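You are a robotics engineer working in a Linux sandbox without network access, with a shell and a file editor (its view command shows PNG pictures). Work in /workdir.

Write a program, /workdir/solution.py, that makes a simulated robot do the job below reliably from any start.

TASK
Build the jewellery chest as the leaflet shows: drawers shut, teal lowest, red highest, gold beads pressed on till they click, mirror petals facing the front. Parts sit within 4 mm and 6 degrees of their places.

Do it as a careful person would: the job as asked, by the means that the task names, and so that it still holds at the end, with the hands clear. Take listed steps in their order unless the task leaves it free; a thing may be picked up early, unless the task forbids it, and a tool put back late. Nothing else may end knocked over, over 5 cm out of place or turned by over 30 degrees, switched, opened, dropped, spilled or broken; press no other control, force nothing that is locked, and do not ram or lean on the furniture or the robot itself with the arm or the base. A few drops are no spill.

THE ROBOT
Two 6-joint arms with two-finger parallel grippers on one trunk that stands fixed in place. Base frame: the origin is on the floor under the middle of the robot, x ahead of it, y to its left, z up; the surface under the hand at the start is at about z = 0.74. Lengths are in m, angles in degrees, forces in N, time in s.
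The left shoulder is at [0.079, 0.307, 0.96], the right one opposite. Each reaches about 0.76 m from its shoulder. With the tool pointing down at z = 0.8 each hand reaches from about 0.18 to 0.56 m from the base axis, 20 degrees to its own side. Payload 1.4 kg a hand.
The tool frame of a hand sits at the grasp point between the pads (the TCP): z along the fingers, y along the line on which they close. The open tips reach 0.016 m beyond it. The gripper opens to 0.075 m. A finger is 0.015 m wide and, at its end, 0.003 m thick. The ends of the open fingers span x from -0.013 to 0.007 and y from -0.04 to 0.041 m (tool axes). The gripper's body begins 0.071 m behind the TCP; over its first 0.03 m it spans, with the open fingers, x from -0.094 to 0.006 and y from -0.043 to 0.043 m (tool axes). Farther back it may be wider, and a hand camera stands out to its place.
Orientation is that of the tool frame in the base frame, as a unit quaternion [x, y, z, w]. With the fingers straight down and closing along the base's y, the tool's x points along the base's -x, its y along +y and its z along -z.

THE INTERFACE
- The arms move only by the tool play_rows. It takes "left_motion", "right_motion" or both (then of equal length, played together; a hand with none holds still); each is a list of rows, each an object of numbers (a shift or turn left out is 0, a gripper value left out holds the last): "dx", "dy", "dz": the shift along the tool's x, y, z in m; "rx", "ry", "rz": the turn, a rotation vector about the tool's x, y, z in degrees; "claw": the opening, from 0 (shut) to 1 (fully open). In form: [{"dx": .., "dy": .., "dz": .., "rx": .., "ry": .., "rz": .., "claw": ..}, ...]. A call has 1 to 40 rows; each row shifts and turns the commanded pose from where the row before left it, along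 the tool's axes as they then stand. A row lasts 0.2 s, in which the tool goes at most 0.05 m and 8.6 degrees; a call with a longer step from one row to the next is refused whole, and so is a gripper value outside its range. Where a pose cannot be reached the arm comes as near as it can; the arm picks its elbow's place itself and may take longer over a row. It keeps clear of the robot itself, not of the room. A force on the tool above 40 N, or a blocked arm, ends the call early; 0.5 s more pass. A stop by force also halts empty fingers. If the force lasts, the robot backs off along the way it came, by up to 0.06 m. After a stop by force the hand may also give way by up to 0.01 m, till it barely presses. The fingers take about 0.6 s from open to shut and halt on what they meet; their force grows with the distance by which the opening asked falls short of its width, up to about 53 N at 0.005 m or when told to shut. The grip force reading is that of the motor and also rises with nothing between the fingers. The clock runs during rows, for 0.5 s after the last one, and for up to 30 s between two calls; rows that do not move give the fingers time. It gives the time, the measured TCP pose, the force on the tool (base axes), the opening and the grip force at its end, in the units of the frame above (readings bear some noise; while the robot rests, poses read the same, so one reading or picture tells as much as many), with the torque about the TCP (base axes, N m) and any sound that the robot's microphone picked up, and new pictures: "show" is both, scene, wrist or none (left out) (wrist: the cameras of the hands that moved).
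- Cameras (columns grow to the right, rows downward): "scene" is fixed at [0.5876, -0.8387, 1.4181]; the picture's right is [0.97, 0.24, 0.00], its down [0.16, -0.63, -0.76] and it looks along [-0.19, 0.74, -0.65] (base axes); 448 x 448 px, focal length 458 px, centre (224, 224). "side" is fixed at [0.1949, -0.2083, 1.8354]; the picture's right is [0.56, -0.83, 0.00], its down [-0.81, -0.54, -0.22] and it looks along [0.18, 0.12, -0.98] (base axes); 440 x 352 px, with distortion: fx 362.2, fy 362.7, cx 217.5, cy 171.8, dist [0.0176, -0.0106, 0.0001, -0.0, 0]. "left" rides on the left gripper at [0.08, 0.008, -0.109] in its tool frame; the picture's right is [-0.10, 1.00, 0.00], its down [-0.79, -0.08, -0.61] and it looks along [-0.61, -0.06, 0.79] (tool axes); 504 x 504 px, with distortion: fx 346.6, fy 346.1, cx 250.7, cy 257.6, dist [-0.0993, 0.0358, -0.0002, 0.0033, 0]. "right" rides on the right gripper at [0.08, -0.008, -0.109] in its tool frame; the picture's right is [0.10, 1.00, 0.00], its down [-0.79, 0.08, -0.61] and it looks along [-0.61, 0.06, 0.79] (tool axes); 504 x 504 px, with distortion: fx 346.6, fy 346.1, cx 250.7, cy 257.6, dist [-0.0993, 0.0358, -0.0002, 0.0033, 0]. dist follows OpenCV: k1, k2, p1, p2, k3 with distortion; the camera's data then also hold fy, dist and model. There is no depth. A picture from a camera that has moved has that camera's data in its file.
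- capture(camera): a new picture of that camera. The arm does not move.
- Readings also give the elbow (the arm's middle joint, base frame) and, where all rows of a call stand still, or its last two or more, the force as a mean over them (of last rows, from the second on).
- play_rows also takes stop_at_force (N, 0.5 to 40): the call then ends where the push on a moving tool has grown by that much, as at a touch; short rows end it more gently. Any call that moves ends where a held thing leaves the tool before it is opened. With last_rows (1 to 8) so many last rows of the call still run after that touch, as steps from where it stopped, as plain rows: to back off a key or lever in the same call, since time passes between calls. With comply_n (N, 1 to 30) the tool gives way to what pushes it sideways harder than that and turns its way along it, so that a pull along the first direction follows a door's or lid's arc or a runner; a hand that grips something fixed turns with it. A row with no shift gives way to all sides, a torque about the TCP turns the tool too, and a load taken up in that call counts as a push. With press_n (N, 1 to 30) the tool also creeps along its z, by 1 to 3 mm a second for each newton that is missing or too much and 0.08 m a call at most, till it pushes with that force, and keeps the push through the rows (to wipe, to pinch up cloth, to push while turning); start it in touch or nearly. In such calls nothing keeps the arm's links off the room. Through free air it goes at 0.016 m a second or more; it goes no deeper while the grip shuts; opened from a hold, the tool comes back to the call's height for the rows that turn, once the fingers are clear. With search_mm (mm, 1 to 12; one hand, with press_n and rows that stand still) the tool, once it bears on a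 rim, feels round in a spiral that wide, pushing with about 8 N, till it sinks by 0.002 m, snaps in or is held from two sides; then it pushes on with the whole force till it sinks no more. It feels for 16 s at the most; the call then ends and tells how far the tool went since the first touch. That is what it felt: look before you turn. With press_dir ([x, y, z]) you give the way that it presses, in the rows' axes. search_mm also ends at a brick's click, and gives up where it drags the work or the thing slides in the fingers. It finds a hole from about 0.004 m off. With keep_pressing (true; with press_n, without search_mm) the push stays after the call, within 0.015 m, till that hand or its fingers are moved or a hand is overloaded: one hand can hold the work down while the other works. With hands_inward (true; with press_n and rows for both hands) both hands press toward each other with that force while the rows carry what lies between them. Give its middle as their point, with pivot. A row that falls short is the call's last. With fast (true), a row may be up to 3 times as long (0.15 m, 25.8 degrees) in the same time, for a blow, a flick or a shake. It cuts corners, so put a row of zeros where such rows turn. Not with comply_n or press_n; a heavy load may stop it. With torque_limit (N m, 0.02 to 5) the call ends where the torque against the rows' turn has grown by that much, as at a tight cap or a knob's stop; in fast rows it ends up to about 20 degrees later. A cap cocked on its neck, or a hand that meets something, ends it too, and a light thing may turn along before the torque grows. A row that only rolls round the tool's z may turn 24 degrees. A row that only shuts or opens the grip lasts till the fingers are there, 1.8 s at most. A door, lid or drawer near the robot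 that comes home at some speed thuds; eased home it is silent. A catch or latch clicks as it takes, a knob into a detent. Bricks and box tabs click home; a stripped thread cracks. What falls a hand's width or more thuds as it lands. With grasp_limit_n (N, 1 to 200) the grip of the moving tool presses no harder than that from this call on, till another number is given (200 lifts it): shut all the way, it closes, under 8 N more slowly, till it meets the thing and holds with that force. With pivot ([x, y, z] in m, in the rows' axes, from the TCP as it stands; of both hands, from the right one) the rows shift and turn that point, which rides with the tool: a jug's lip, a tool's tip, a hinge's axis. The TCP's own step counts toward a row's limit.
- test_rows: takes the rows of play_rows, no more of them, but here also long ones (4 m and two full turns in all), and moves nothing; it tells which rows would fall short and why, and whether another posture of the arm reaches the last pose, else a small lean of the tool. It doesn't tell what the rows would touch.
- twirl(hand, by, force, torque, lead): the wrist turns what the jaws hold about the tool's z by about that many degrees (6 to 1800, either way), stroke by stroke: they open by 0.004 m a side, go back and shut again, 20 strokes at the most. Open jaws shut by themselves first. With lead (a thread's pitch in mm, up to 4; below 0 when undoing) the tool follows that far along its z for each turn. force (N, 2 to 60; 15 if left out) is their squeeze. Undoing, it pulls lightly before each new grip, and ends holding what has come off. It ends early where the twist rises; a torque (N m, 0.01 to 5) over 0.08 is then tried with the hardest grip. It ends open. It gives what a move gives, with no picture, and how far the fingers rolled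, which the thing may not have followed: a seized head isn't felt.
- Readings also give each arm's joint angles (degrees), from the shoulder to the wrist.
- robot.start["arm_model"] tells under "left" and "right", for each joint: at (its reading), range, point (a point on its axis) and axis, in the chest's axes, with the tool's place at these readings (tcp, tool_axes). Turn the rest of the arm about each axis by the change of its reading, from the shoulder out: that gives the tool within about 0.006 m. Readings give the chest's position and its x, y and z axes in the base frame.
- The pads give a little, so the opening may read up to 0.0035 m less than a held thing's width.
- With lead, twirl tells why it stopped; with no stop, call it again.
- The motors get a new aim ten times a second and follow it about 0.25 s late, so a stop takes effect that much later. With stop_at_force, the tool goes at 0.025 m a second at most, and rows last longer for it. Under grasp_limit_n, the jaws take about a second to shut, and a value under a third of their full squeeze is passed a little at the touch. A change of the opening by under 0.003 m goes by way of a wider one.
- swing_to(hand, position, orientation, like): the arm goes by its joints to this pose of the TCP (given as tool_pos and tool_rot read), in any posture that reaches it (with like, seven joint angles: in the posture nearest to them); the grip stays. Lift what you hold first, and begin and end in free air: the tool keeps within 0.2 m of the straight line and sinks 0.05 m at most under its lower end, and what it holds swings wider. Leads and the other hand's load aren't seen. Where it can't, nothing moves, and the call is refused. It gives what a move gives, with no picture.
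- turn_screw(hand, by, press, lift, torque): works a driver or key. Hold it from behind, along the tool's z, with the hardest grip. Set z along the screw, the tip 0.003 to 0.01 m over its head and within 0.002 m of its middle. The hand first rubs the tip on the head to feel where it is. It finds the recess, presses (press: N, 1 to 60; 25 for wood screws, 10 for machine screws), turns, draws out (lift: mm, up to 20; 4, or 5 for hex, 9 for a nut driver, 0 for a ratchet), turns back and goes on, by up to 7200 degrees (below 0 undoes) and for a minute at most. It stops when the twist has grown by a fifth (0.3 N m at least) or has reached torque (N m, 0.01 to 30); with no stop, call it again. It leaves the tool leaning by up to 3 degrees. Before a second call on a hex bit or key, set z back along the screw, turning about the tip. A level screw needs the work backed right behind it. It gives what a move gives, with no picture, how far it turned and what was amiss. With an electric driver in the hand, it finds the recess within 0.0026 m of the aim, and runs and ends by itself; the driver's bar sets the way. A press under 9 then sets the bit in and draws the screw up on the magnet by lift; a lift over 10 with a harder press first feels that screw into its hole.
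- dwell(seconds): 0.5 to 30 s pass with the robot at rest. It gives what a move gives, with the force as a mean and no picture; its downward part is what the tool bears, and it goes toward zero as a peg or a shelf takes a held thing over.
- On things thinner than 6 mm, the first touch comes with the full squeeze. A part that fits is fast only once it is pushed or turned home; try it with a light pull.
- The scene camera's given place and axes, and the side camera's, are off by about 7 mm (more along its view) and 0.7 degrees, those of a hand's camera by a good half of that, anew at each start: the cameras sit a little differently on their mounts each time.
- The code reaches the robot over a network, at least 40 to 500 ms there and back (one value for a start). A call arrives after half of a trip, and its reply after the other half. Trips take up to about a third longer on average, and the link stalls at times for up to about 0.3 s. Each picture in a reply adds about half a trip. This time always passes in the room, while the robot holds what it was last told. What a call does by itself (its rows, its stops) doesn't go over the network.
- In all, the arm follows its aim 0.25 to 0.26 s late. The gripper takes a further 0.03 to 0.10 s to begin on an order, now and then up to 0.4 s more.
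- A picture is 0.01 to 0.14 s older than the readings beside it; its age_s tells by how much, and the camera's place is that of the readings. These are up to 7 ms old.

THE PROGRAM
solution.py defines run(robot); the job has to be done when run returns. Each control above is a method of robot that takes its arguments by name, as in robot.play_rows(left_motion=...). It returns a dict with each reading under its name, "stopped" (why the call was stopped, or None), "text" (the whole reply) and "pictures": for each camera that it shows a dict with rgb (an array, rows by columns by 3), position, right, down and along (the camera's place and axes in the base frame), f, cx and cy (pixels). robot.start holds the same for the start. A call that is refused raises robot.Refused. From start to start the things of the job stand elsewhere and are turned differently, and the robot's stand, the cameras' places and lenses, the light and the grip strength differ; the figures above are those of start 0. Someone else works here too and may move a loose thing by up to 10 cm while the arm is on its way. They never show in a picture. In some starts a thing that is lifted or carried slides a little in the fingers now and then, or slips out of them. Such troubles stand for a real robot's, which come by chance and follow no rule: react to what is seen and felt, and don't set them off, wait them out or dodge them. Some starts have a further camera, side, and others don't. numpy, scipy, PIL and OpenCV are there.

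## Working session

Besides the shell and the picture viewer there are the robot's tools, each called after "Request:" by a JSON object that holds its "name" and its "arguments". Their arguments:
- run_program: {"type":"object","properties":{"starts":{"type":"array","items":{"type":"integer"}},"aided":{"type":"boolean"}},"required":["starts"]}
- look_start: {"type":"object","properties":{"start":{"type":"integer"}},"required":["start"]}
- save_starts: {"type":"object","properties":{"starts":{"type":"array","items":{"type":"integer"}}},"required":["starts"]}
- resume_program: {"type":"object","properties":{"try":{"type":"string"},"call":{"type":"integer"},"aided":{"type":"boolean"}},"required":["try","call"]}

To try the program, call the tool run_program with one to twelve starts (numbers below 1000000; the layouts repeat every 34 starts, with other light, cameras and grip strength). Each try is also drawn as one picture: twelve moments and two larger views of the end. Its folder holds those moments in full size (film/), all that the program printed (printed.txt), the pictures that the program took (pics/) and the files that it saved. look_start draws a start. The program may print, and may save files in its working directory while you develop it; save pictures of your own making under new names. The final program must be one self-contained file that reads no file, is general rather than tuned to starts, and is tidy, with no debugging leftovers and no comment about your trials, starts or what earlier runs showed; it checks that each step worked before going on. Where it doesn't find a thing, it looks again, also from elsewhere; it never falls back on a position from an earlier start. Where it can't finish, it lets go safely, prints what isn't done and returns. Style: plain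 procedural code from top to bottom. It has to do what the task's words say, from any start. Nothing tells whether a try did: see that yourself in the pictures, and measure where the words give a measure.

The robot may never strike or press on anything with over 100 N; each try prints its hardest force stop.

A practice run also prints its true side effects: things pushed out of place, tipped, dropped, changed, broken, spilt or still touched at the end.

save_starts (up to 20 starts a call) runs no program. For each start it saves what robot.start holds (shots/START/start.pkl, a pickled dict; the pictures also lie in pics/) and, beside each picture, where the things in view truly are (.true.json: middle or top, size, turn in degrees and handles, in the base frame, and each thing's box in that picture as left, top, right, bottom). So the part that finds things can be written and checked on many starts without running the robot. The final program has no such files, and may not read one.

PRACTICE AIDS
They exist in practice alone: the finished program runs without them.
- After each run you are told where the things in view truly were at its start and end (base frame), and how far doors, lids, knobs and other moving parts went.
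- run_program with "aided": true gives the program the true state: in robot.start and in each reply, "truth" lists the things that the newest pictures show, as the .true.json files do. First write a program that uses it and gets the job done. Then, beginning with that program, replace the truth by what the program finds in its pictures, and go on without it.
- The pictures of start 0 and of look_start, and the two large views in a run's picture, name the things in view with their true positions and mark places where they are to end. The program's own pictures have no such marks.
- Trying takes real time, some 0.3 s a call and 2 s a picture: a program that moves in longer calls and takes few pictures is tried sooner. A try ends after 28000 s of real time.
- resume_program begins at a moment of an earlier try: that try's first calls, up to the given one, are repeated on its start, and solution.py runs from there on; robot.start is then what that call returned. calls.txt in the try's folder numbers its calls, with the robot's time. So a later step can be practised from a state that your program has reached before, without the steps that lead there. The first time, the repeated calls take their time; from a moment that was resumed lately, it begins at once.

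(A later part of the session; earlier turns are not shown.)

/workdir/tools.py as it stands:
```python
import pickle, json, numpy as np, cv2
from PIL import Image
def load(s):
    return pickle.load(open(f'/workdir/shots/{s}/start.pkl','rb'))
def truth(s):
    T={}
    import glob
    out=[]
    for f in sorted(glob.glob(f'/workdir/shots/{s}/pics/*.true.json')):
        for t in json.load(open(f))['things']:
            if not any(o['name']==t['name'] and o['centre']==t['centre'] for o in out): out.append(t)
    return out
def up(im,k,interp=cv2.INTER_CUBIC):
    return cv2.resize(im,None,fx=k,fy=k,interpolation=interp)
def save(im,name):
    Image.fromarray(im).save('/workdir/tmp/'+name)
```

View /workdir/tmp/s0_scene.png

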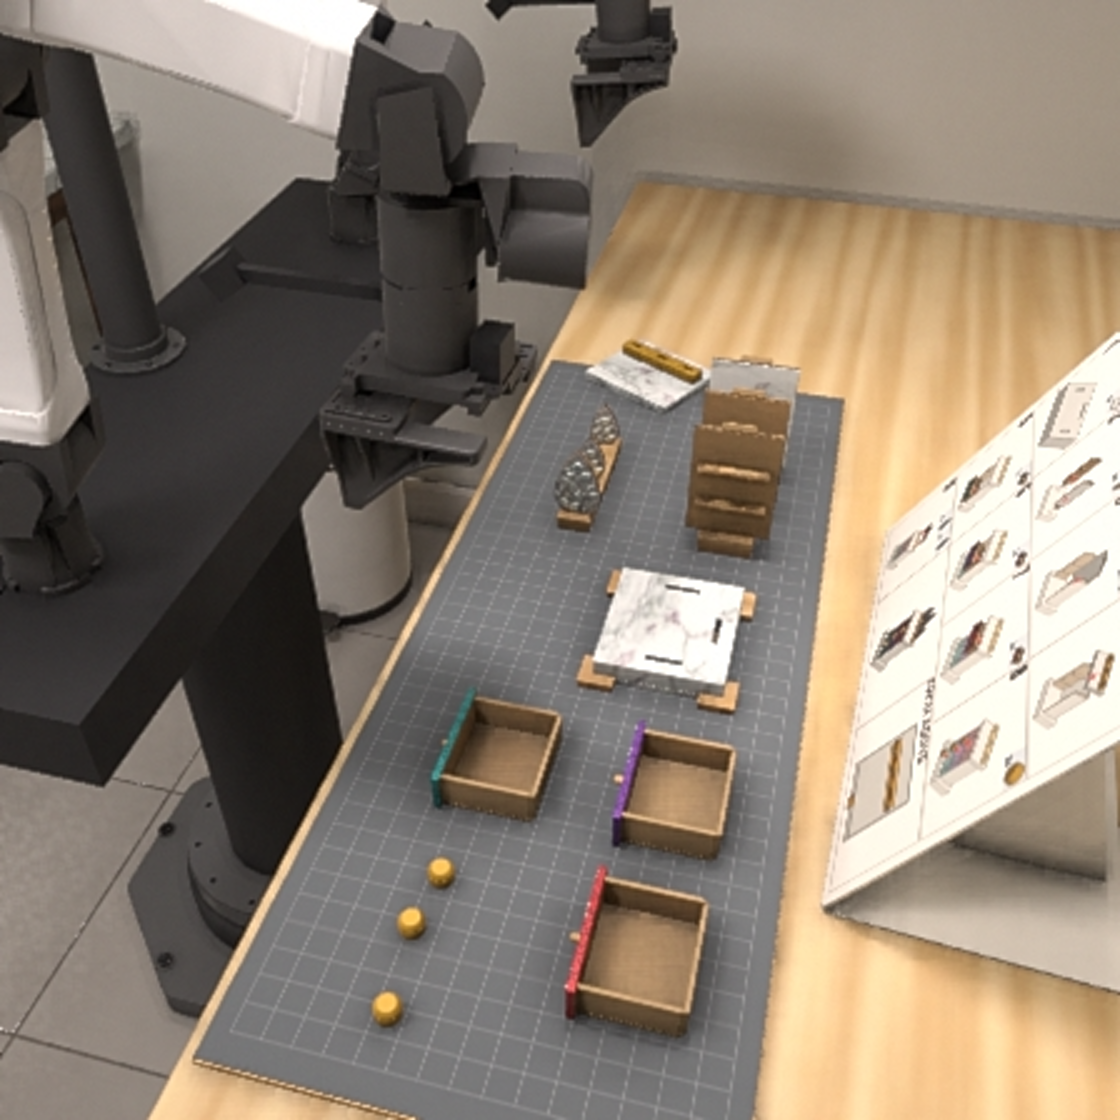

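View /workdir/tmp/s0_side.png

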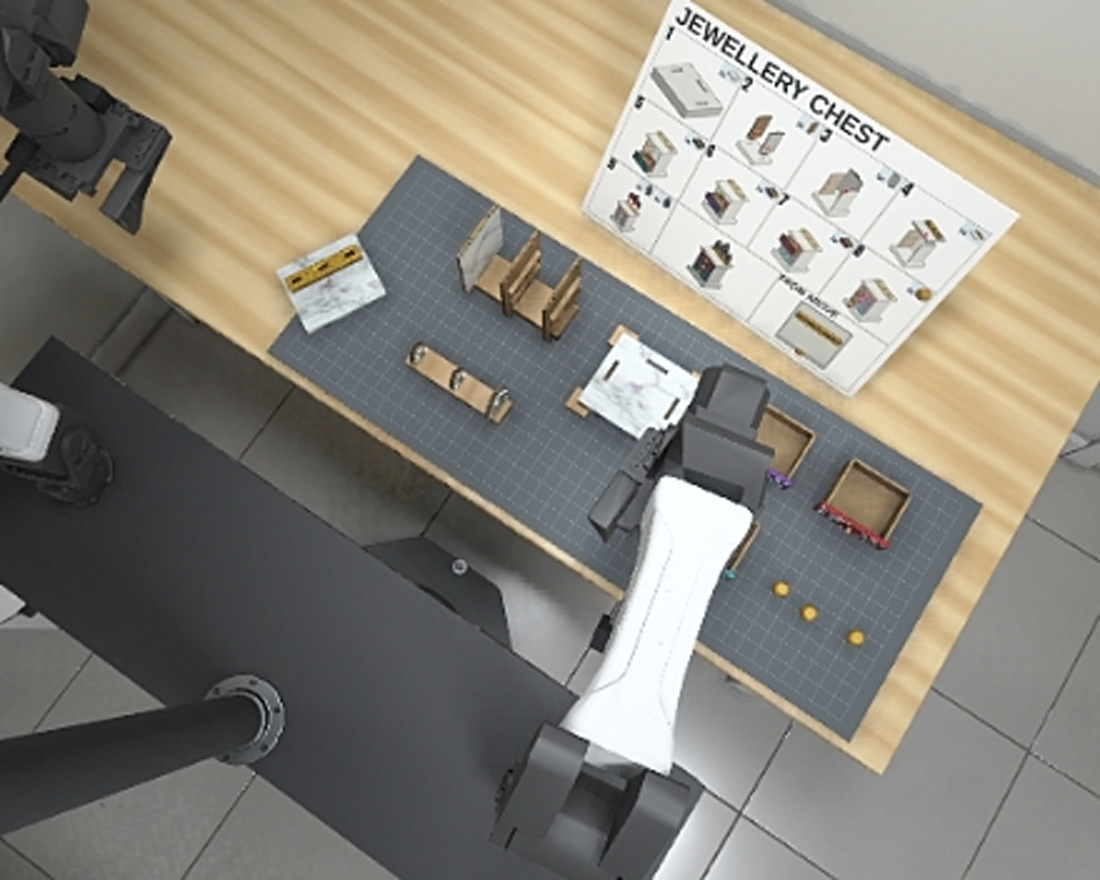

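View /workdir/tmp/s0_right.png

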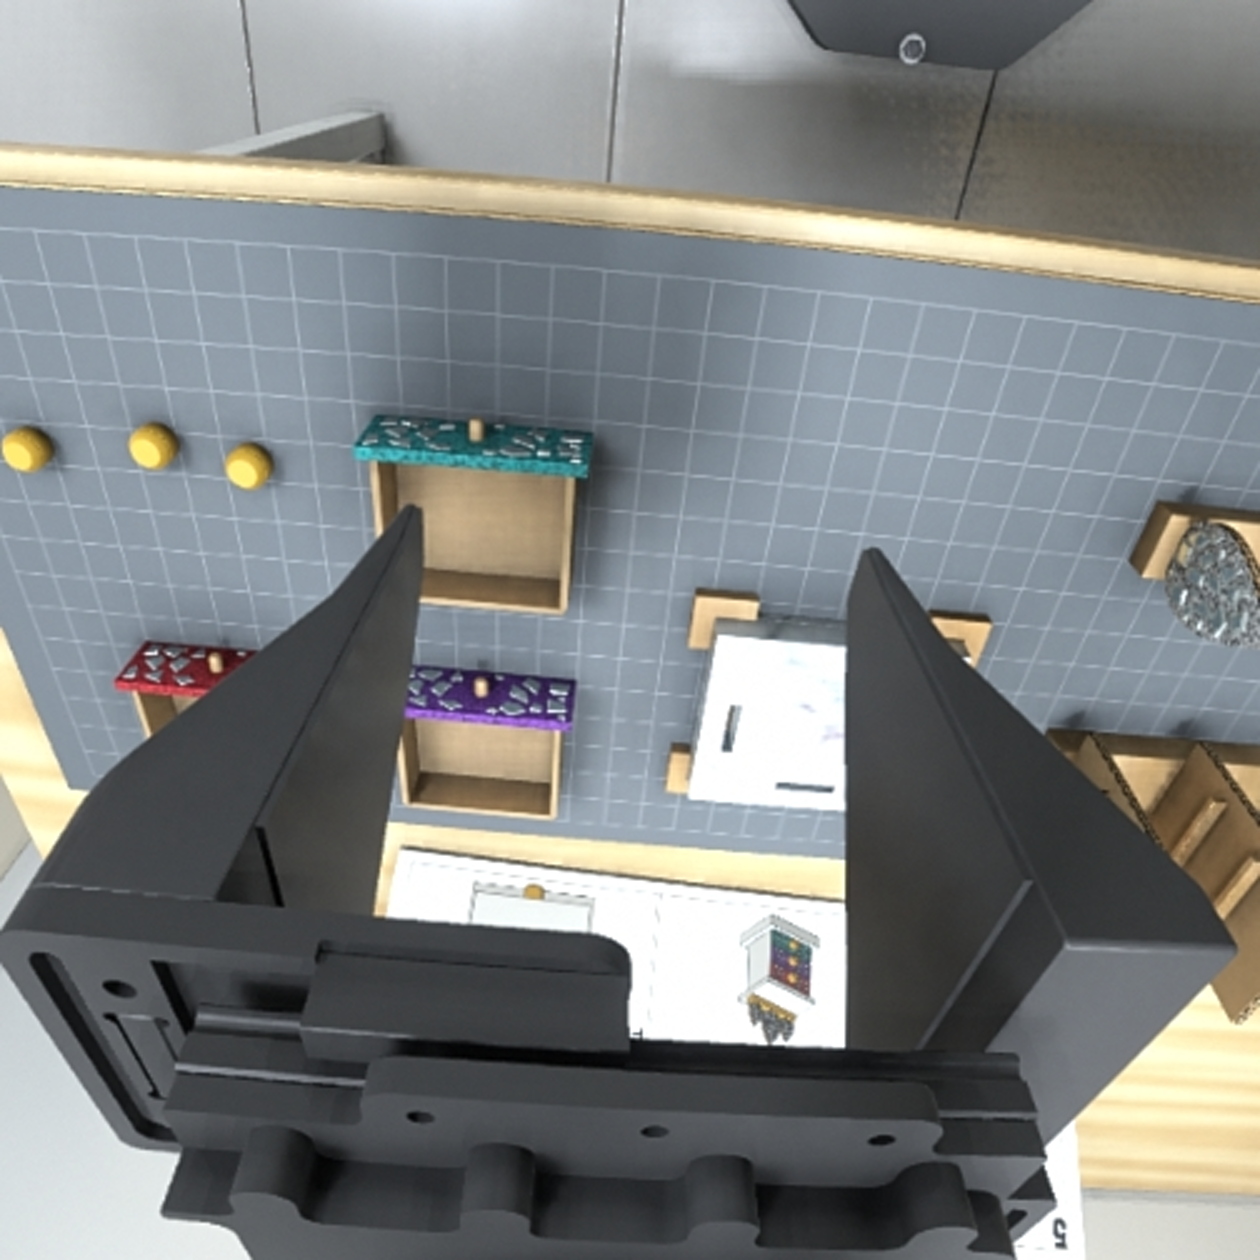

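Request:
{"name": "save_starts", "arguments": {"starts": [20,21,22,23,24,25,26,27,28,29,30,31,32,33,34,35,36,37,38,39]}}

```text
shots/20: start.pkl, pics/000_scene.true.json, pics/000_right.true.json, pics/000_left.true.json, pics/000_side.true.json
shots/21: start.pkl, pics/000_scene.true.json, pics/000_right.true.json, pics/000_left.true.json, pics/000_side.true.json
shots/22: start.pkl, pics/000_scene.true.json, pics/000_right.true.json, pics/000_left.true.json, pics/000_side.true.json
shots/23: start.pkl, pics/000_scene.true.json, pics/000_right.true.json, pics/000_left.true.json, pics/000_side.true.json
shots/24: start.pkl, pics/000_scene.true.json, pics/000_right.true.json, pics/000_left.true.json, pics/000_side.true.json
shots/25: start.pkl, pics/000_scene.true.json, pics/000_right.true.json, pics/000_left.true.json, pics/000_side.true.json
shots/26: start.pkl, pics/000_scene.true.json, pics/000_right.true.json, pics/000_left.true.json, pics/000_side.true.json
shots/27: start.pkl, pics/000_scene.true.json, pics/000_right.true.json, pics/000_left.true.json, pics/000_side.true.json
shots/28: start.pkl, pics/000_scene.true.json, pics/000_right.true.json, pics/000_left.true.json, pics/000_side.true.json
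shots/29: start.pkl, pics/000_scene.true.json, pics/000_right.true.json, pics/000_left.true.json, pics/000_side.true.json
shots/30: start.pkl, pics/000_scene.true.json, pics/000_right.true.json, pics/000_left.true.json, pics/000_side.true.json
shots/31: start.pkl, pics/000_scene.true.json, pics/000_right.true.json, pics/000_left.true.json, pics/000_side.true.json
shots/32: start.pkl, pics/000_scene.true.json, pics/000_right.true.json, pics/000_left.true.json, pics/000_side.true.json
shots/33: start.pkl, pics/000_scene.true.json, pics/000_right.true.json, pics/000_left.true.json, pics/000_side.true.json
shots/34: start.pkl, pics/000_scene.true.json, pics/000_right.true.json, pics/000_left.true.json, pics/000_side.true.json
shots/35: start.pkl, pics/000_scene.true.json, pics/000_right.true.json, pics/000_left.true.json, pics/000_side.true.json
shots/36: start.pkl, pics/000_scene.true.json, pics/000_right.true.json, pics/000_left.true.json, pics/000_side.true.json
shots/37: start.pkl, pics/000_scene.true.json, pics/000_right.true.json, pics/000_left.true.json, pics/000_side.true.json
shots/38: start.pkl, pics/000_scene.true.json, pics/000_right.true.json, pics/000_left.true.json, pics/000_side.true.json
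shots/39: start.pkl, pics/000_scene.true.json, pics/000_right.true.json, pics/000_left.true.json, pics/000_side.true.json
```

```bash
cd /workdir; python3 -c "
from tools import *
for s in range(40):
    d=load(s)
    T=truth(s)
    def g(n): return [(t['centre'][:2],t['yaw'],t['tilt']) for t in T if n in t['name']]
    print(s,'side' in d['pictures'],'L',d['left_tool_pos'],'R',d['right_tool_pos'])
    print('    plinth',g('plinth'),'top',g('chest top'),'teal',g('teal'),'pur',g('purple'),'red',g('red chest'))
    print('    side',g('side'),'back',g('back'),'tall',g('tall'),'leaf',g('leaflet'))
    print('    beads',g('bead'), set(t['name'] for t in T if not any(k in t['name'] for k in ['plinth','chest','bead','petal','board'])))
ims=[]
for s in range(20):
    im=load(s)['pictures']['scene']['rgb'].copy(); cv2.putText(im,str(s),(5,25),0,1,(255,0,0),2); ims.append(im)
save(np.vstack([np.hstack(ims[i*5:i*5+5]) for i in range(4)]),'all_scene.png')
"
```

```text
0 True L [0.2989, 0.4039, 0.9706] R [0.3066, -0.2486, 0.9698]
    plinth [([0.503, -0.15], -90.0, 0)] top [([0.409, 0.253], -28.0, 0)] teal [([0.403, -0.315], -90.0, 90)] pur [([0.533, -0.315], -90.0, 90)] red [([0.533, -0.445], -90.0, 90)]
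    side [([0.53, -0.018], 0.0, 0), ([0.53, 0.04], 0.0, 0)] back [([0.53, 0.101], 0.0, 0)] tall [([0.391, -0.016], 0.0, 1)] leaf []
    beads [([0.395, -0.415], -90.0, 0), ([0.389, -0.456], -72.0, 0), ([0.395, -0.515], -90.0, 0)] set()
1 True L [0.2696, 0.0391, 0.9704] R [0.3233, -0.2261, 1.0294]
    plinth [([0.453, -0.1], -90.0, 0)] top [([0.372, 0.259], -20.0, 0)] teal [([0.353, -0.265], -90.0, 90)] pur [([0.483, -0.265], -90.0, 90)] red [([0.483, -0.395], -90.0, 90)]
    side [([0.48, 0.031], 0.0, 0), ([0.48, 0.089], 0.0, 0)] back [([0.48, 0.151], 0.0, 0)] tall [([0.341, 0.034], 0.0, 1)] leaf []
    beads [([0.345, -0.365], -90.0, 0), ([0.345, -0.415], -90.0, 0), ([0.345, -0.465], -90.0, 0)] set()
2 True L [0.2857, 0.4264, 0.967] R [0.3217, -0.2268, 0.9697]
    plinth [([0.503, -0.1], -90.0, 0)] top [([0.501, 0.281], -125.0, 0)] teal [([0.403, -0.265], -90.0, 90)] pur [([0.533, -0.265], -90.0, 90)] red [([0.533, -0.395], -90.0, 90)]
    side [([0.53, 0.031], 0.0, 0), ([0.53, 0.089], 0.0, 0)] back [([0.53, 0.151], 0.0, 0)] tall [([0.391, 0.034], 0.0, 1)] leaf []
    beads [([0.395, -0.365], -90.0, 0), ([0.395, -0.415], -90.0, 0), ([0.38, -0.446], 0.0, 0)] set()
3 True L [0.2856, 0.4251, 0.9686] R [0.3344, -0.2094, 0.97]
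    plinth [([0.503, -0.1], -90.0, 0)] top [([0.567, 0.28], 142.0, 0)] teal [([0.403, -0.265], -90.0, 90)] pur [([0.533, -0.265], -90.0, 90)] red [([0.533, -0.395], -90.0, 90)]
    side [([0.53, 0.031], 0.0, 0), ([0.53, 0.089], 0.0, 0)] back [([0.53, 0.151], 0.0, 0)] tall [([0.391, 0.034], 0.0, 1)] leaf [([0.747, -0.142], -87.0, 0)]
    beads [([0.385, -0.357], 89.0, 0), ([0.395, -0.415], -90.0, 0), ([0.395, -0.465], -90.0, 0)] set()
4 True L [0.2974, 0.4046, 0.969] R [0.3038, -0.2859, 1.0317]
    plinth [([0.553, -0.15], -90.0, 0)] top [([0.428, 0.206], 27.0, 0)] teal [([0.453, -0.315], -90.0, 90)] pur [([0.583, -0.315], -90.0, 90)] red [([0.583, -0.445], -90.0, 90)]
    side [([0.58, -0.019], 0.0, 0), ([0.58, 0.039], 0.0, 0)] back [([0.58, 0.101], 0.0, 0)] tall [([0.441, -0.016], 0.0, 1)] leaf []
    beads [([0.445, -0.415], -90.0, 0), ([0.445, -0.465], -90.0, 0), ([0.445, -0.515], -90.0, 0)] set()
5 True L [0.2868, 0.4267, 0.9676] R [0.3654, -0.223, 0.9694]
    plinth [([0.503, -0.1], -90.0, 0)] top [([0.516, 0.289], 94.0, 0)] teal [([0.403, -0.265], -90.0, 90)] pur [([0.533, -0.265], -90.0, 90)] red [([0.533, -0.395], -90.0, 90)]
    side [([0.53, 0.031], 0.0, 0), ([0.53, 0.089], 0.0, 0)] back [([0.53, 0.151], 0.0, 0)] tall [([0.391, 0.034], 0.0, 1)] leaf []
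    beads [([0.395, -0.365], -90.0, 0), ([0.395, -0.415], -90.0, 0), ([0.395, -0.465], -90.0, 0)] set()
6 True L [0.3039, 0.3895, 0.9682] R [0.2849, -0.2725, 1.0147]
    plinth [([0.453, -0.15], -90.0, 0)] top [([0.381, 0.193], 45.0, 0)] teal [([0.353, -0.315], -90.0, 90)] pur [([0.483, -0.315], -90.0, 90)] red [([0.483, -0.445], -90.0, 90)]
    side [([0.48, -0.019], 0.0, 0), ([0.48, 0.039], 0.0, 0)] back [([0.48, 0.101], 0.0, 0)] tall [([0.341, -0.016], 0.0, 1)] leaf []
    beads [([0.345, -0.415], -90.0, 0), ([0.345, -0.465], -90.0, 0), ([0.35, -0.534], 66.0, 0)] set()
7 True L [0.3086, 0.1262, 1.0069] R [0.2505, -0.1071, 1.0196]
    plinth [([0.503, -0.05], -90.0, 0)] top [([0.431, 0.351], -118.0, 0)] teal [([0.403, -0.215], -90.0, 90)] pur [([0.533, -0.215], -90.0, 90)] red [([0.533, -0.345], -90.0, 90)]
    side [([0.53, 0.082], 0.0, 0), ([0.53, 0.14], 0.0, 0)] back [([0.53, 0.201], 0.0, 0)] tall [([0.391, 0.084], 0.0, 1)] leaf []
    beads [([0.407, -0.305], -28.0, 0), ([0.395, -0.365], -90.0, 0), ([0.395, -0.415], -90.0, 0)] set()
8 True L [0.2709, 0.4509, 0.9675] R [0.2949, -0.1568, 1.0028]
    plinth [([0.503, -0.05], -90.0, 0)] top [([0.49, 0.364], 26.0, 0)] teal [([0.403, -0.215], -90.0, 90)] pur [([0.533, -0.215], -90.0, 90)] red [([0.533, -0.345], -90.0, 90)]
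    side [([0.53, 0.081], 0.0, 0), ([0.53, 0.139], 0.0, 0)] back [([0.53, 0.201], 0.0, 0)] tall [([0.391, 0.084], 0.0, 1)] leaf []
    beads [([0.38, -0.3], -124.0, 0), ([0.395, -0.365], -90.0, 0), ([0.395, -0.415], -90.0, 0)] set()
9 True L [0.2979, 0.407, 0.9689] R [0.3204, -0.2303, 1.0125]
    plinth [([0.503, -0.15], -90.0, 0)] top [([0.495, 0.278], 98.0, 7)] teal [([0.403, -0.315], -90.0, 90)] pur [([0.533, -0.315], -90.0, 90)] red [([0.533, -0.445], -90.0, 90)]
    side [([0.53, -0.019], 0.0, 0), ([0.53, 0.039], 0.0, 0)] back [([0.53, 0.101], 0.0, 0)] tall [([0.391, -0.016], 0.0, 1)] leaf []
    beads [([0.395, -0.415], -90.0, 0), ([0.395, -0.465], -90.0, 0), ([0.395, -0.515], -90.0, 0)] set()
10 True L [0.2978, 0.1501, 1.0044] R [0.3093, -0.1267, 0.9697]
    plinth [([0.553, 0.0], -90.0, 0)] top [([0.545, 0.364], -104.0, 0)] teal [([0.453, -0.165], -90.0, 90)] pur [([0.583, -0.165], -90.0, 90)] red [([0.583, -0.295], -90.0, 90)]
    side [([0.58, 0.132], 0.0, 0), ([0.58, 0.19], 0.0, 0)] back [([0.58, 0.251], 0.0, 0)] tall [([0.441, 0.134], 0.0, 1)] leaf []
    beads [([0.445, -0.265], -90.0, 0), ([0.455, -0.309], -70.0, 0), ([0.445, -0.365], -90.0, 0)] set()
11 True L [0.3013, 0.4021, 0.9688] R [0.2921, -0.2653, 0.9981]
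    plinth [([0.503, -0.15], -90.0, 0)] top [([0.457, 0.212], -32.0, 0)] teal [([0.403, -0.315], -90.0, 90)] pur [([0.533, -0.315], -90.0, 90)] red [([0.533, -0.445], -90.0, 90)]
    side [([0.53, -0.019], 0.0, 0), ([0.53, 0.039], 0.0, 0)] back [([0.53, 0.101], 0.0, 0)] tall [([0.391, -0.016], 0.0, 1)] leaf []
    beads [([0.395, -0.415], -90.0, 0), ([0.395, -0.465], -90.0, 0), ([0.395, -0.515], -90.0, 0)] set()
12 True L [0.2225, 0.5007, 1.0102] R [0.2902, -0.4152, 0.9951]
    plinth [] top [([0.417, 0.435], -28.0, 0)] teal [([0.453, -0.065], -90.0, 90)] pur [([0.583, -0.065], -90.0, 90)] red [([0.583, -0.195], -90.0, 90)]
    side [([0.58, 0.232], 0.0, 0), ([0.58, 0.29], 0.0, 0)] back [([0.58, 0.351], 0.0, 0)] tall [([0.441, 0.234], 0.0, 1)] leaf []
    beads [([0.425, -0.156], -13.0, 0), ([0.445, -0.215], -90.0, 0), ([0.442, -0.277], 85.0, 0)] set()
13 True L [0.2711, 0.4491, 1.0127] R [0.2968, -0.1534, 0.9701]
    plinth [([0.503, -0.05], -90.0, 0)] top [([0.478, 0.347], -25.0, 0)] teal [([0.403, -0.215], -90.0, 90)] pur [([0.533, -0.215], -90.0, 90)] red [([0.533, -0.345], -90.0, 90)]
    side [([0.53, 0.082], 0.0, 0), ([0.53, 0.14], 0.0, 0)] back [([0.53, 0.201], 0.0, 0)] tall [([0.391, 0.084], 0.0, 1)] leaf []
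    beads [([0.415, -0.296], 151.0, 0), ([0.395, -0.365], -90.0, 0), ([0.395, -0.415], -90.0, 0)] set()
14 True L [0.3181, 0.105, 0.97] R [0.3678, -0.1977, 0.9694]
    plinth [([0.503, -0.05], -90.0, 0)] top [([0.514, 0.291], -90.0, 0)] teal [([0.403, -0.215], -90.0, 90)] pur [([0.533, -0.215], -90.0, 90)] red [([0.533, -0.345], -90.0, 90)]
    side [([0.53, 0.081], 0.0, 0), ([0.53, 0.139], 0.0, 0)] back [([0.53, 0.201], 0.0, 0)] tall [([0.391, 0.084], 0.0, 1)] leaf [([0.751, -0.13], -88.0, 0)]
    beads [([0.395, -0.315], -90.0, 0), ([0.381, -0.371], -135.0, 0), ([0.395, -0.415], -90.0, 0)] set()
15 True L [0.2874, 0.4261, 1.0056] R [0.2328, -0.4962, 0.9689]
    plinth [] top [([0.51, 0.283], -77.0, 0)] teal [([0.403, -0.265], -90.0, 90)] pur [([0.533, -0.265], -90.0, 90)] red [([0.533, -0.395], -90.0, 90)]
    side [([0.53, 0.031], 0.0, 0), ([0.53, 0.089], 0.0, 0)] back [([0.53, 0.151], 0.0, 0)] tall [([0.391, 0.034], 0.0, 1)] leaf []
    beads [([0.395, -0.365], -90.0, 0), ([0.412, -0.4], 155.0, 0), ([0.395, -0.465], -90.0, 0)] set()
16 True L [0.317, 0.1038, 0.9699] R [0.3004, -0.1424, 1.01]
    plinth [([0.503, -0.05], -90.0, 0)] top [([0.456, 0.369], -107.0, 0)] teal [([0.403, -0.215], -90.0, 90)] pur [([0.533, -0.215], -90.0, 90)] red [([0.533, -0.345], -90.0, 90)]
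    side [([0.53, 0.081], 0.0, 0), ([0.53, 0.139], 0.0, 0)] back [([0.53, 0.201], 0.0, 0)] tall [([0.391, 0.084], 0.0, 1)] leaf []
    beads [([0.407, -0.309], -159.0, 0), ([0.395, -0.365], -90.0, 0), ([0.395, -0.415], -90.0, 0)] set()
17 True L [0.3426, 0.1977, 0.9696] R [0.3209, -0.0924, 0.9698]
    plinth [([0.503, 0.0], -90.0, 0)] top [([0.361, 0.359], -53.0, 0)] teal [([0.403, -0.165], -90.0, 90)] pur [([0.533, -0.165], -90.0, 90)] red [([0.533, -0.295], -90.0, 90)]
    side [([0.53, 0.131], 0.0, 0), ([0.53, 0.189], 0.0, 0)] back [([0.53, 0.251], 0.0, 0)] tall [([0.391, 0.134], 0.0, 1)] leaf []
    beads [([0.41, -0.267], 120.0, 0), ([0.395, -0.315], -90.0, 0), ([0.395, -0.365], -90.0, 0)] set()
18 True L [0.3124, 0.1185, 0.9707] R [0.3215, -0.0892, 0.9695]
    plinth [([0.503, 0.0], -90.0, 0)] top [([0.521, 0.436], -164.0, 6)] teal [([0.403, -0.165], -90.0, 90)] pur [([0.533, -0.165], -90.0, 90)] red [([0.533, -0.295], -90.0, 90)]
    side [([0.53, 0.131], 0.0, 0), ([0.53, 0.189], 0.0, 0)] back [([0.53, 0.251], 0.0, 0)] tall [([0.391, 0.134], 0.0, 1)] leaf [([0.733, -0.054], -90.0, 0)]
    beads [([0.382, -0.271], -57.0, 0), ([0.395, -0.315], -90.0, 0), ([0.395, -0.365], -90.0, 0)] set()
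19 True L [0.3009, 0.3945, 0.9677] R [0.2856, -0.2721, 1.0304]
    plinth [([0.453, -0.15], -90.0, 0)] top [([0.531, 0.2], 179.0, 0)] teal [([0.353, -0.315], -90.0, 90)] pur [([0.483, -0.315], -90.0, 90)] red [([0.483, -0.445], -90.0, 90)]
    side [([0.48, -0.019], 0.0, 0), ([0.48, 0.039], 0.0, 0)] back [([0.48, 0.101], 0.0, 0)] tall [([0.341, -0.016], 0.0, 1)] leaf []
    beads [([0.345, -0.415], -90.0, 0), ([0.345, -0.465], -90.0, 0), ([0.365, -0.522], 151.0, 0)] set()
20 True L [0.2863, 0.4249, 0.9676] R [0.3318, -0.2136, 0.9695]
    plinth [([0.503, -0.1], -90.0, 0)] top [([0.481, 0.286], 170.0, 0)] teal [([0.403, -0.265], -90.0, 90)] pur [([0.533, -0.265], -90.0, 90)] red [([0.533, -0.395], -90.0, 90)]
    side [([0.53, 0.031], 0.0, 0), ([0.53, 0.089], 0.0, 0)] back [([0.53, 0.151], 0.0, 0)] tall [([0.391, 0.034], 0.0, 1)] leaf []
    beads [([0.395, -0.365], -90.0, 0), ([0.399, -0.401], 11.0, 0), ([0.395, -0.465], -90.0, 0)] set()
21 True L [0.2698, 0.4514, 1.0187] R [0.3067, -0.1264, 0.9698]
    plinth [([0.503, -0.05], -90.0, 0)] top [([0.532, 0.376], 151.0, 6)] teal [([0.403, -0.215], -90.0, 90)] pur [([0.533, -0.215], -90.0, 90)] red [([0.533, -0.345], -90.0, 90)]
    side [([0.53, 0.081], 0.0, 0), ([0.53, 0.139], 0.0, 0)] back [([0.53, 0.201], 0.0, 0)] tall [([0.391, 0.084], 0.0, 1)] leaf []
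    beads [([0.377, -0.32], -149.0, 0), ([0.395, -0.365], -90.0, 0), ([0.395, -0.415], -90.0, 0)] set()
22 True L [0.2593, 0.4683, 0.9693] R [0.3141, -0.1144, 0.9697]
    plinth [([0.503, 0.0], -90.0, 0)] top [([0.538, 0.337], -66.0, 0)] teal [([0.403, -0.165], -90.0, 90)] pur [([0.533, -0.165], -90.0, 90)] red [([0.533, -0.295], -90.0, 90)]
    side [([0.53, 0.131], 0.0, 0), ([0.53, 0.189], 0.0, 0)] back [([0.53, 0.251], 0.0, 0)] tall [([0.391, 0.134], 0.0, 1)] leaf []
    beads [([0.395, -0.265], -90.0, 0), ([0.395, -0.315], -90.0, 0), ([0.395, -0.365], -90.0, 0)] set()
23 True L [0.2742, 0.4503, 0.9686] R [0.3021, -0.1396, 0.9697]
    plinth [([0.553, -0.05], -90.0, 0)] top [([0.504, 0.304], -11.0, 0)] teal [([0.453, -0.215], -90.0, 90)] pur [([0.583, -0.215], -90.0, 90)] red [([0.583, -0.345], -90.0, 90)]
    side [([0.58, 0.082], 0.0, 0), ([0.58, 0.14], 0.0, 0)] back [([0.58, 0.201], 0.0, 0)] tall [([0.441, 0.084], 0.0, 1)] leaf []
    beads [([0.445, -0.315], -90.0, 0), ([0.445, -0.365], -90.0, 0), ([0.445, -0.415], -90.0, 0)] set()
24 True L [0.3239, 0.2184, 0.9942] R [0.2785, -0.4337, 0.9661]
    plinth [([0.503, 0.05], -90.0, 0)] top [([0.563, 0.401], 167.0, 0)] teal [([0.403, -0.115], -90.0, 90)] pur [([0.533, -0.115], -90.0, 90)] red [([0.533, -0.245], -90.0, 90)]
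    side [([0.53, 0.182], 0.0, 0), ([0.53, 0.24], 0.0, 0)] back [([0.53, 0.301], 0.0, 0)] tall [([0.391, 0.184], 0.0, 1)] leaf []
    beads [([0.395, -0.215], -90.0, 0), ([0.397, -0.248], 91.0, 0), ([0.414, -0.315], 150.0, 0)] set()
25 True L [0.2555, 0.4714, 0.9692] R [0.3221, -0.0885, 0.9699]
    plinth [([0.503, 0.0], -90.0, 0)] top [([0.467, 0.41], -37.0, 0)] teal [([0.403, -0.165], -90.0, 90)] pur [([0.533, -0.165], -90.0, 90)] red [([0.533, -0.295], -90.0, 90)]
    side [([0.53, 0.131], 0.0, 0), ([0.53, 0.189], 0.0, 0)] back [([0.53, 0.251], 0.0, 0)] tall [([0.391, 0.134], 0.0, 1)] leaf []
    beads [([0.395, -0.265], -90.0, 0), ([0.395, -0.315], -90.0, 0), ([0.399, -0.382], 11.0, 0)] set()
26 True L [0.306, 0.1319, 0.9939] R [0.3032, -0.1381, 0.9696]
    plinth [([0.503, -0.05], -90.0, 0)] top [([0.495, 0.333], 23.0, 0)] teal [([0.403, -0.215], -90.0, 90)] pur [([0.533, -0.215], -90.0, 90)] red [([0.533, -0.345], -90.0, 90)]
    side [([0.53, 0.082], 0.0, 0), ([0.53, 0.14], 0.0, 0)] back [([0.53, 0.201], 0.0, 0)] tall [([0.391, 0.084], 0.0, 1)] leaf []
    beads [([0.408, -0.309], 156.0, 0), ([0.412, -0.373], -157.0, 0), ([0.395, -0.415], -90.0, 0)] set()
27 True L [0.2886, 0.4201, 0.9676] R [0.2846, -0.1738, 1.0303]
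    plinth [([0.453, -0.1], -90.0, 0)] top [([0.388, 0.29], 146.0, 0)] teal [([0.353, -0.265], -90.0, 90)] pur [([0.483, -0.265], -90.0, 90)] red [([0.483, -0.395], -90.0, 90)]
    side [([0.48, 0.031], 0.0, 0), ([0.48, 0.089], 0.0, 0)] back [([0.48, 0.151], 0.0, 0)] tall [([0.341, 0.034], 0.0, 1)] leaf []
    beads [([0.345, -0.365], -90.0, 0), ([0.358, -0.419], 100.0, 0), ([0.345, -0.465], -90.0, 0)] set()
28 True L [0.2953, 0.4078, 0.9679] R [0.2778, -0.1858, 1.0145]
    plinth [([0.553, -0.15], -90.0, 0)] top [([0.482, 0.24], 116.0, 0)] teal [([0.453, -0.315], -90.0, 90)] pur [([0.583, -0.315], -90.0, 90)] red [([0.583, -0.445], -90.0, 90)]
    side [([0.58, -0.019], 0.0, 0), ([0.58, 0.039], 0.0, 0)] back [([0.58, 0.101], 0.0, 0)] tall [([0.441, -0.016], 0.0, 1)] leaf []
    beads [([0.445, -0.415], -90.0, 0), ([0.445, -0.465], -90.0, 0), ([0.427, -0.507], 103.0, 0)] set()
29 True L [0.3069, 0.1329, 0.9696] R [0.2932, -0.1603, 1.0185]
    plinth [([0.503, -0.05], -90.0, 0)] top [([0.491, 0.332], 138.0, 0)] teal [([0.403, -0.215], -90.0, 90)] pur [([0.533, -0.215], -90.0, 90)] red [([0.533, -0.345], -90.0, 90)]
    side [([0.53, 0.082], 0.0, 0), ([0.53, 0.14], 0.0, 0)] back [([0.53, 0.201], 0.0, 0)] tall [([0.391, 0.084], 0.0, 1)] leaf []
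    beads [([0.395, -0.315], -90.0, 0), ([0.395, -0.365], -90.0, 0), ([0.395, -0.415], -90.0, 0)] set()
30 True L [0.2611, 0.0832, 1.0224] R [0.3263, -0.2223, 1.0101]
    plinth [([0.453, -0.1], -90.0, 0)] top [([0.506, 0.301], 90.0, 0)] teal [([0.353, -0.265], -90.0, 90)] pur [([0.483, -0.265], -90.0, 90)] red [([0.483, -0.395], -90.0, 90)]
    side [([0.48, 0.031], 0.0, 0), ([0.48, 0.089], 0.0, 0)] back [([0.48, 0.151], 0.0, 0)] tall [([0.341, 0.034], 0.0, 1)] leaf [([0.695, -0.07], -87.0, 0)]
    beads [([0.345, -0.365], -90.0, 0), ([0.345, -0.415], -90.0, 0), ([0.353, -0.447], 172.0, 0)] set()
31 True L [0.3018, 0.3962, 0.9682] R [0.2955, -0.2627, 1.0298]
    plinth [([0.453, -0.15], -90.0, 0)] top [([0.439, 0.239], 167.0, 0)] teal [([0.353, -0.315], -90.0, 90)] pur [([0.483, -0.315], -90.0, 90)] red [([0.483, -0.445], -90.0, 90)]
    side [([0.48, -0.019], 0.0, 0), ([0.48, 0.039], 0.0, 0)] back [([0.48, 0.101], 0.0, 0)] tall [([0.341, -0.016], 0.0, 1)] leaf []
    beads [([0.363, -0.409], -94.0, 0), ([0.345, -0.465], -90.0, 0), ([0.345, -0.515], -90.0, 0)] set()
32 True L [0.3167, 0.1073, 0.9695] R [0.3253, -0.2237, 0.9699]
    plinth [([0.453, -0.1], -90.0, 0)] top [([0.388, 0.324], -34.0, 6)] teal [([0.353, -0.265], -90.0, 90)] pur [([0.483, -0.265], -90.0, 90)] red [([0.483, -0.395], -90.0, 90)]
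    side [([0.48, 0.031], 0.0, 0), ([0.48, 0.089], 0.0, 0)] back [([0.48, 0.151], 0.0, 0)] tall [([0.341, 0.034], 0.0, 1)] leaf [([0.709, -0.116], -84.0, 0)]
    beads [([0.333, -0.349], -18.0, 0), ([0.345, -0.415], -90.0, 0), ([0.345, -0.465], -90.0, 0)] set()
33 True L [0.3206, 0.0896, 0.9702] R [0.3128, -0.2363, 0.9698]
    plinth [([0.453, -0.1], -90.0, 0)] top [([0.353, 0.256], -14.0, 0)] teal [([0.353, -0.265], -90.0, 90)] pur [([0.483, -0.265], -90.0, 90)] red [([0.483, -0.395], -90.0, 90)]
    side [([0.48, 0.031], 0.0, 0), ([0.48, 0.089], 0.0, 0)] back [([0.48, 0.151], 0.0, 0)] tall [([0.341, 0.034], 0.0, 1)] leaf [([0.709, -0.029], -86.0, 0)]
    beads [([0.345, -0.365], -90.0, 0), ([0.357, -0.417], -36.0, 0), ([0.345, -0.465], -90.0, 0)] set()
34 True L [0.2985, 0.4034, 0.9679] R [0.2911, -0.2657, 1.032]
    plinth [([0.503, -0.15], -90.0, 0)] top [([0.409, 0.253], -28.0, 0)] teal [([0.403, -0.315], -90.0, 90)] pur [([0.533, -0.315], -90.0, 90)] red [([0.533, -0.445], -90.0, 90)]
    side [([0.53, -0.019], 0.0, 0), ([0.53, 0.039], 0.0, 0)] back [([0.53, 0.101], 0.0, 0)] tall [([0.391, -0.016], 0.0, 1)] leaf []
    beads [([0.395, -0.415], -90.0, 0), ([0.389, -0.456], -73.0, 0), ([0.395, -0.515], -90.0, 0)] set()
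35 True L [0.2914, 0.4189, 1.0036] R [0.3003, -0.2553, 0.9998]
    plinth [([0.453, -0.1], -90.0, 0)] top [([0.372, 0.259], -20.0, 0)] teal [([0.353, -0.265], -90.0, 90)] pur [([0.483, -0.265], -90.0, 90)] red [([0.483, -0.395], -90.0, 90)]
    side [([0.48, 0.031], 0.0, 0), ([0.48, 0.089], 0.0, 0)] back [([0.48, 0.151], 0.0, 0)] tall [([0.341, 0.034], 0.0, 1)] leaf []
    beads [([0.345, -0.365], -90.0, 0), ([0.345, -0.415], -90.0, 0), ([0.345, -0.465], -90.0, 0)] set()
36 True L [0.3227, 0.0901, 0.9694] R [0.2855, -0.1728, 0.9949]
    plinth [([0.503, -0.1], -90.0, 0)] top [([0.501, 0.281], -125.0, 0)] teal [([0.403, -0.265], -90.0, 90)] pur [([0.533, -0.265], -90.0, 90)] red [([0.533, -0.395], -90.0, 90)]
    side [([0.53, 0.031], 0.0, 0), ([0.53, 0.089], 0.0, 0)] back [([0.53, 0.151], 0.0, 0)] tall [([0.391, 0.034], 0.0, 1)] leaf []
    beads [([0.395, -0.365], -90.0, 0), ([0.395, -0.415], -90.0, 0), ([0.38, -0.446], 0.0, 0)] set()
37 True L [0.2857, 0.426, 0.9681] R [0.3349, -0.2087, 0.9698]
    plinth [([0.503, -0.1], -90.0, 0)] top [([0.567, 0.28], 142.0, 0)] teal [([0.403, -0.265], -90.0, 90)] pur [([0.533, -0.265], -90.0, 90)] red [([0.533, -0.395], -90.0, 90)]
    side [([0.53, 0.031], 0.0, 0), ([0.53, 0.089], 0.0, 0)] back [([0.53, 0.151], 0.0, 0)] tall [([0.391, 0.034], 0.0, 1)] leaf [([0.747, -0.142], -87.0, 0)]
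    beads [([0.385, -0.357], 89.0, 0), ([0.395, -0.415], -90.0, 0), ([0.395, -0.465], -90.0, 0)] set()
38 True L [0.2974, 0.4042, 0.9689] R [0.2137, -0.5129, 0.9915]
    plinth [] top [([0.428, 0.206], 27.0, 0)] teal [([0.453, -0.315], -90.0, 90)] pur [([0.583, -0.315], -90.0, 90)] red [([0.583, -0.445], -90.0, 90)]
    side [([0.58, -0.019], 0.0, 0), ([0.58, 0.039], 0.0, 0)] back [([0.58, 0.101], 0.0, 0)] tall [([0.441, -0.016], 0.0, 1)] leaf []
    beads [([0.445, -0.415], -90.0, 0), ([0.445, -0.465], -90.0, 0), ([0.445, -0.515], -90.0, 0)] set()
39 True L [0.2869, 0.4271, 0.9681] R [0.3243, -0.2239, 1.003]
    plinth [([0.503, -0.1], -90.0, 0)] top [([0.516, 0.289], 94.0, 0)] teal [([0.403, -0.265], -90.0, 90)] pur [([0.533, -0.265], -90.0, 90)] red [([0.533, -0.395], -90.0, 90)]
    side [([0.53, 0.031], 0.0, 0), ([0.53, 0.089], 0.0, 0)] back [([0.53, 0.151], 0.0, 0)] tall [([0.391, 0.034], 0.0, 1)] leaf []
    beads [([0.395, -0.365], -90.0, 0), ([0.395, -0.415], -90.0, 0), ([0.395, -0.465], -90.0, 0)] set()
```

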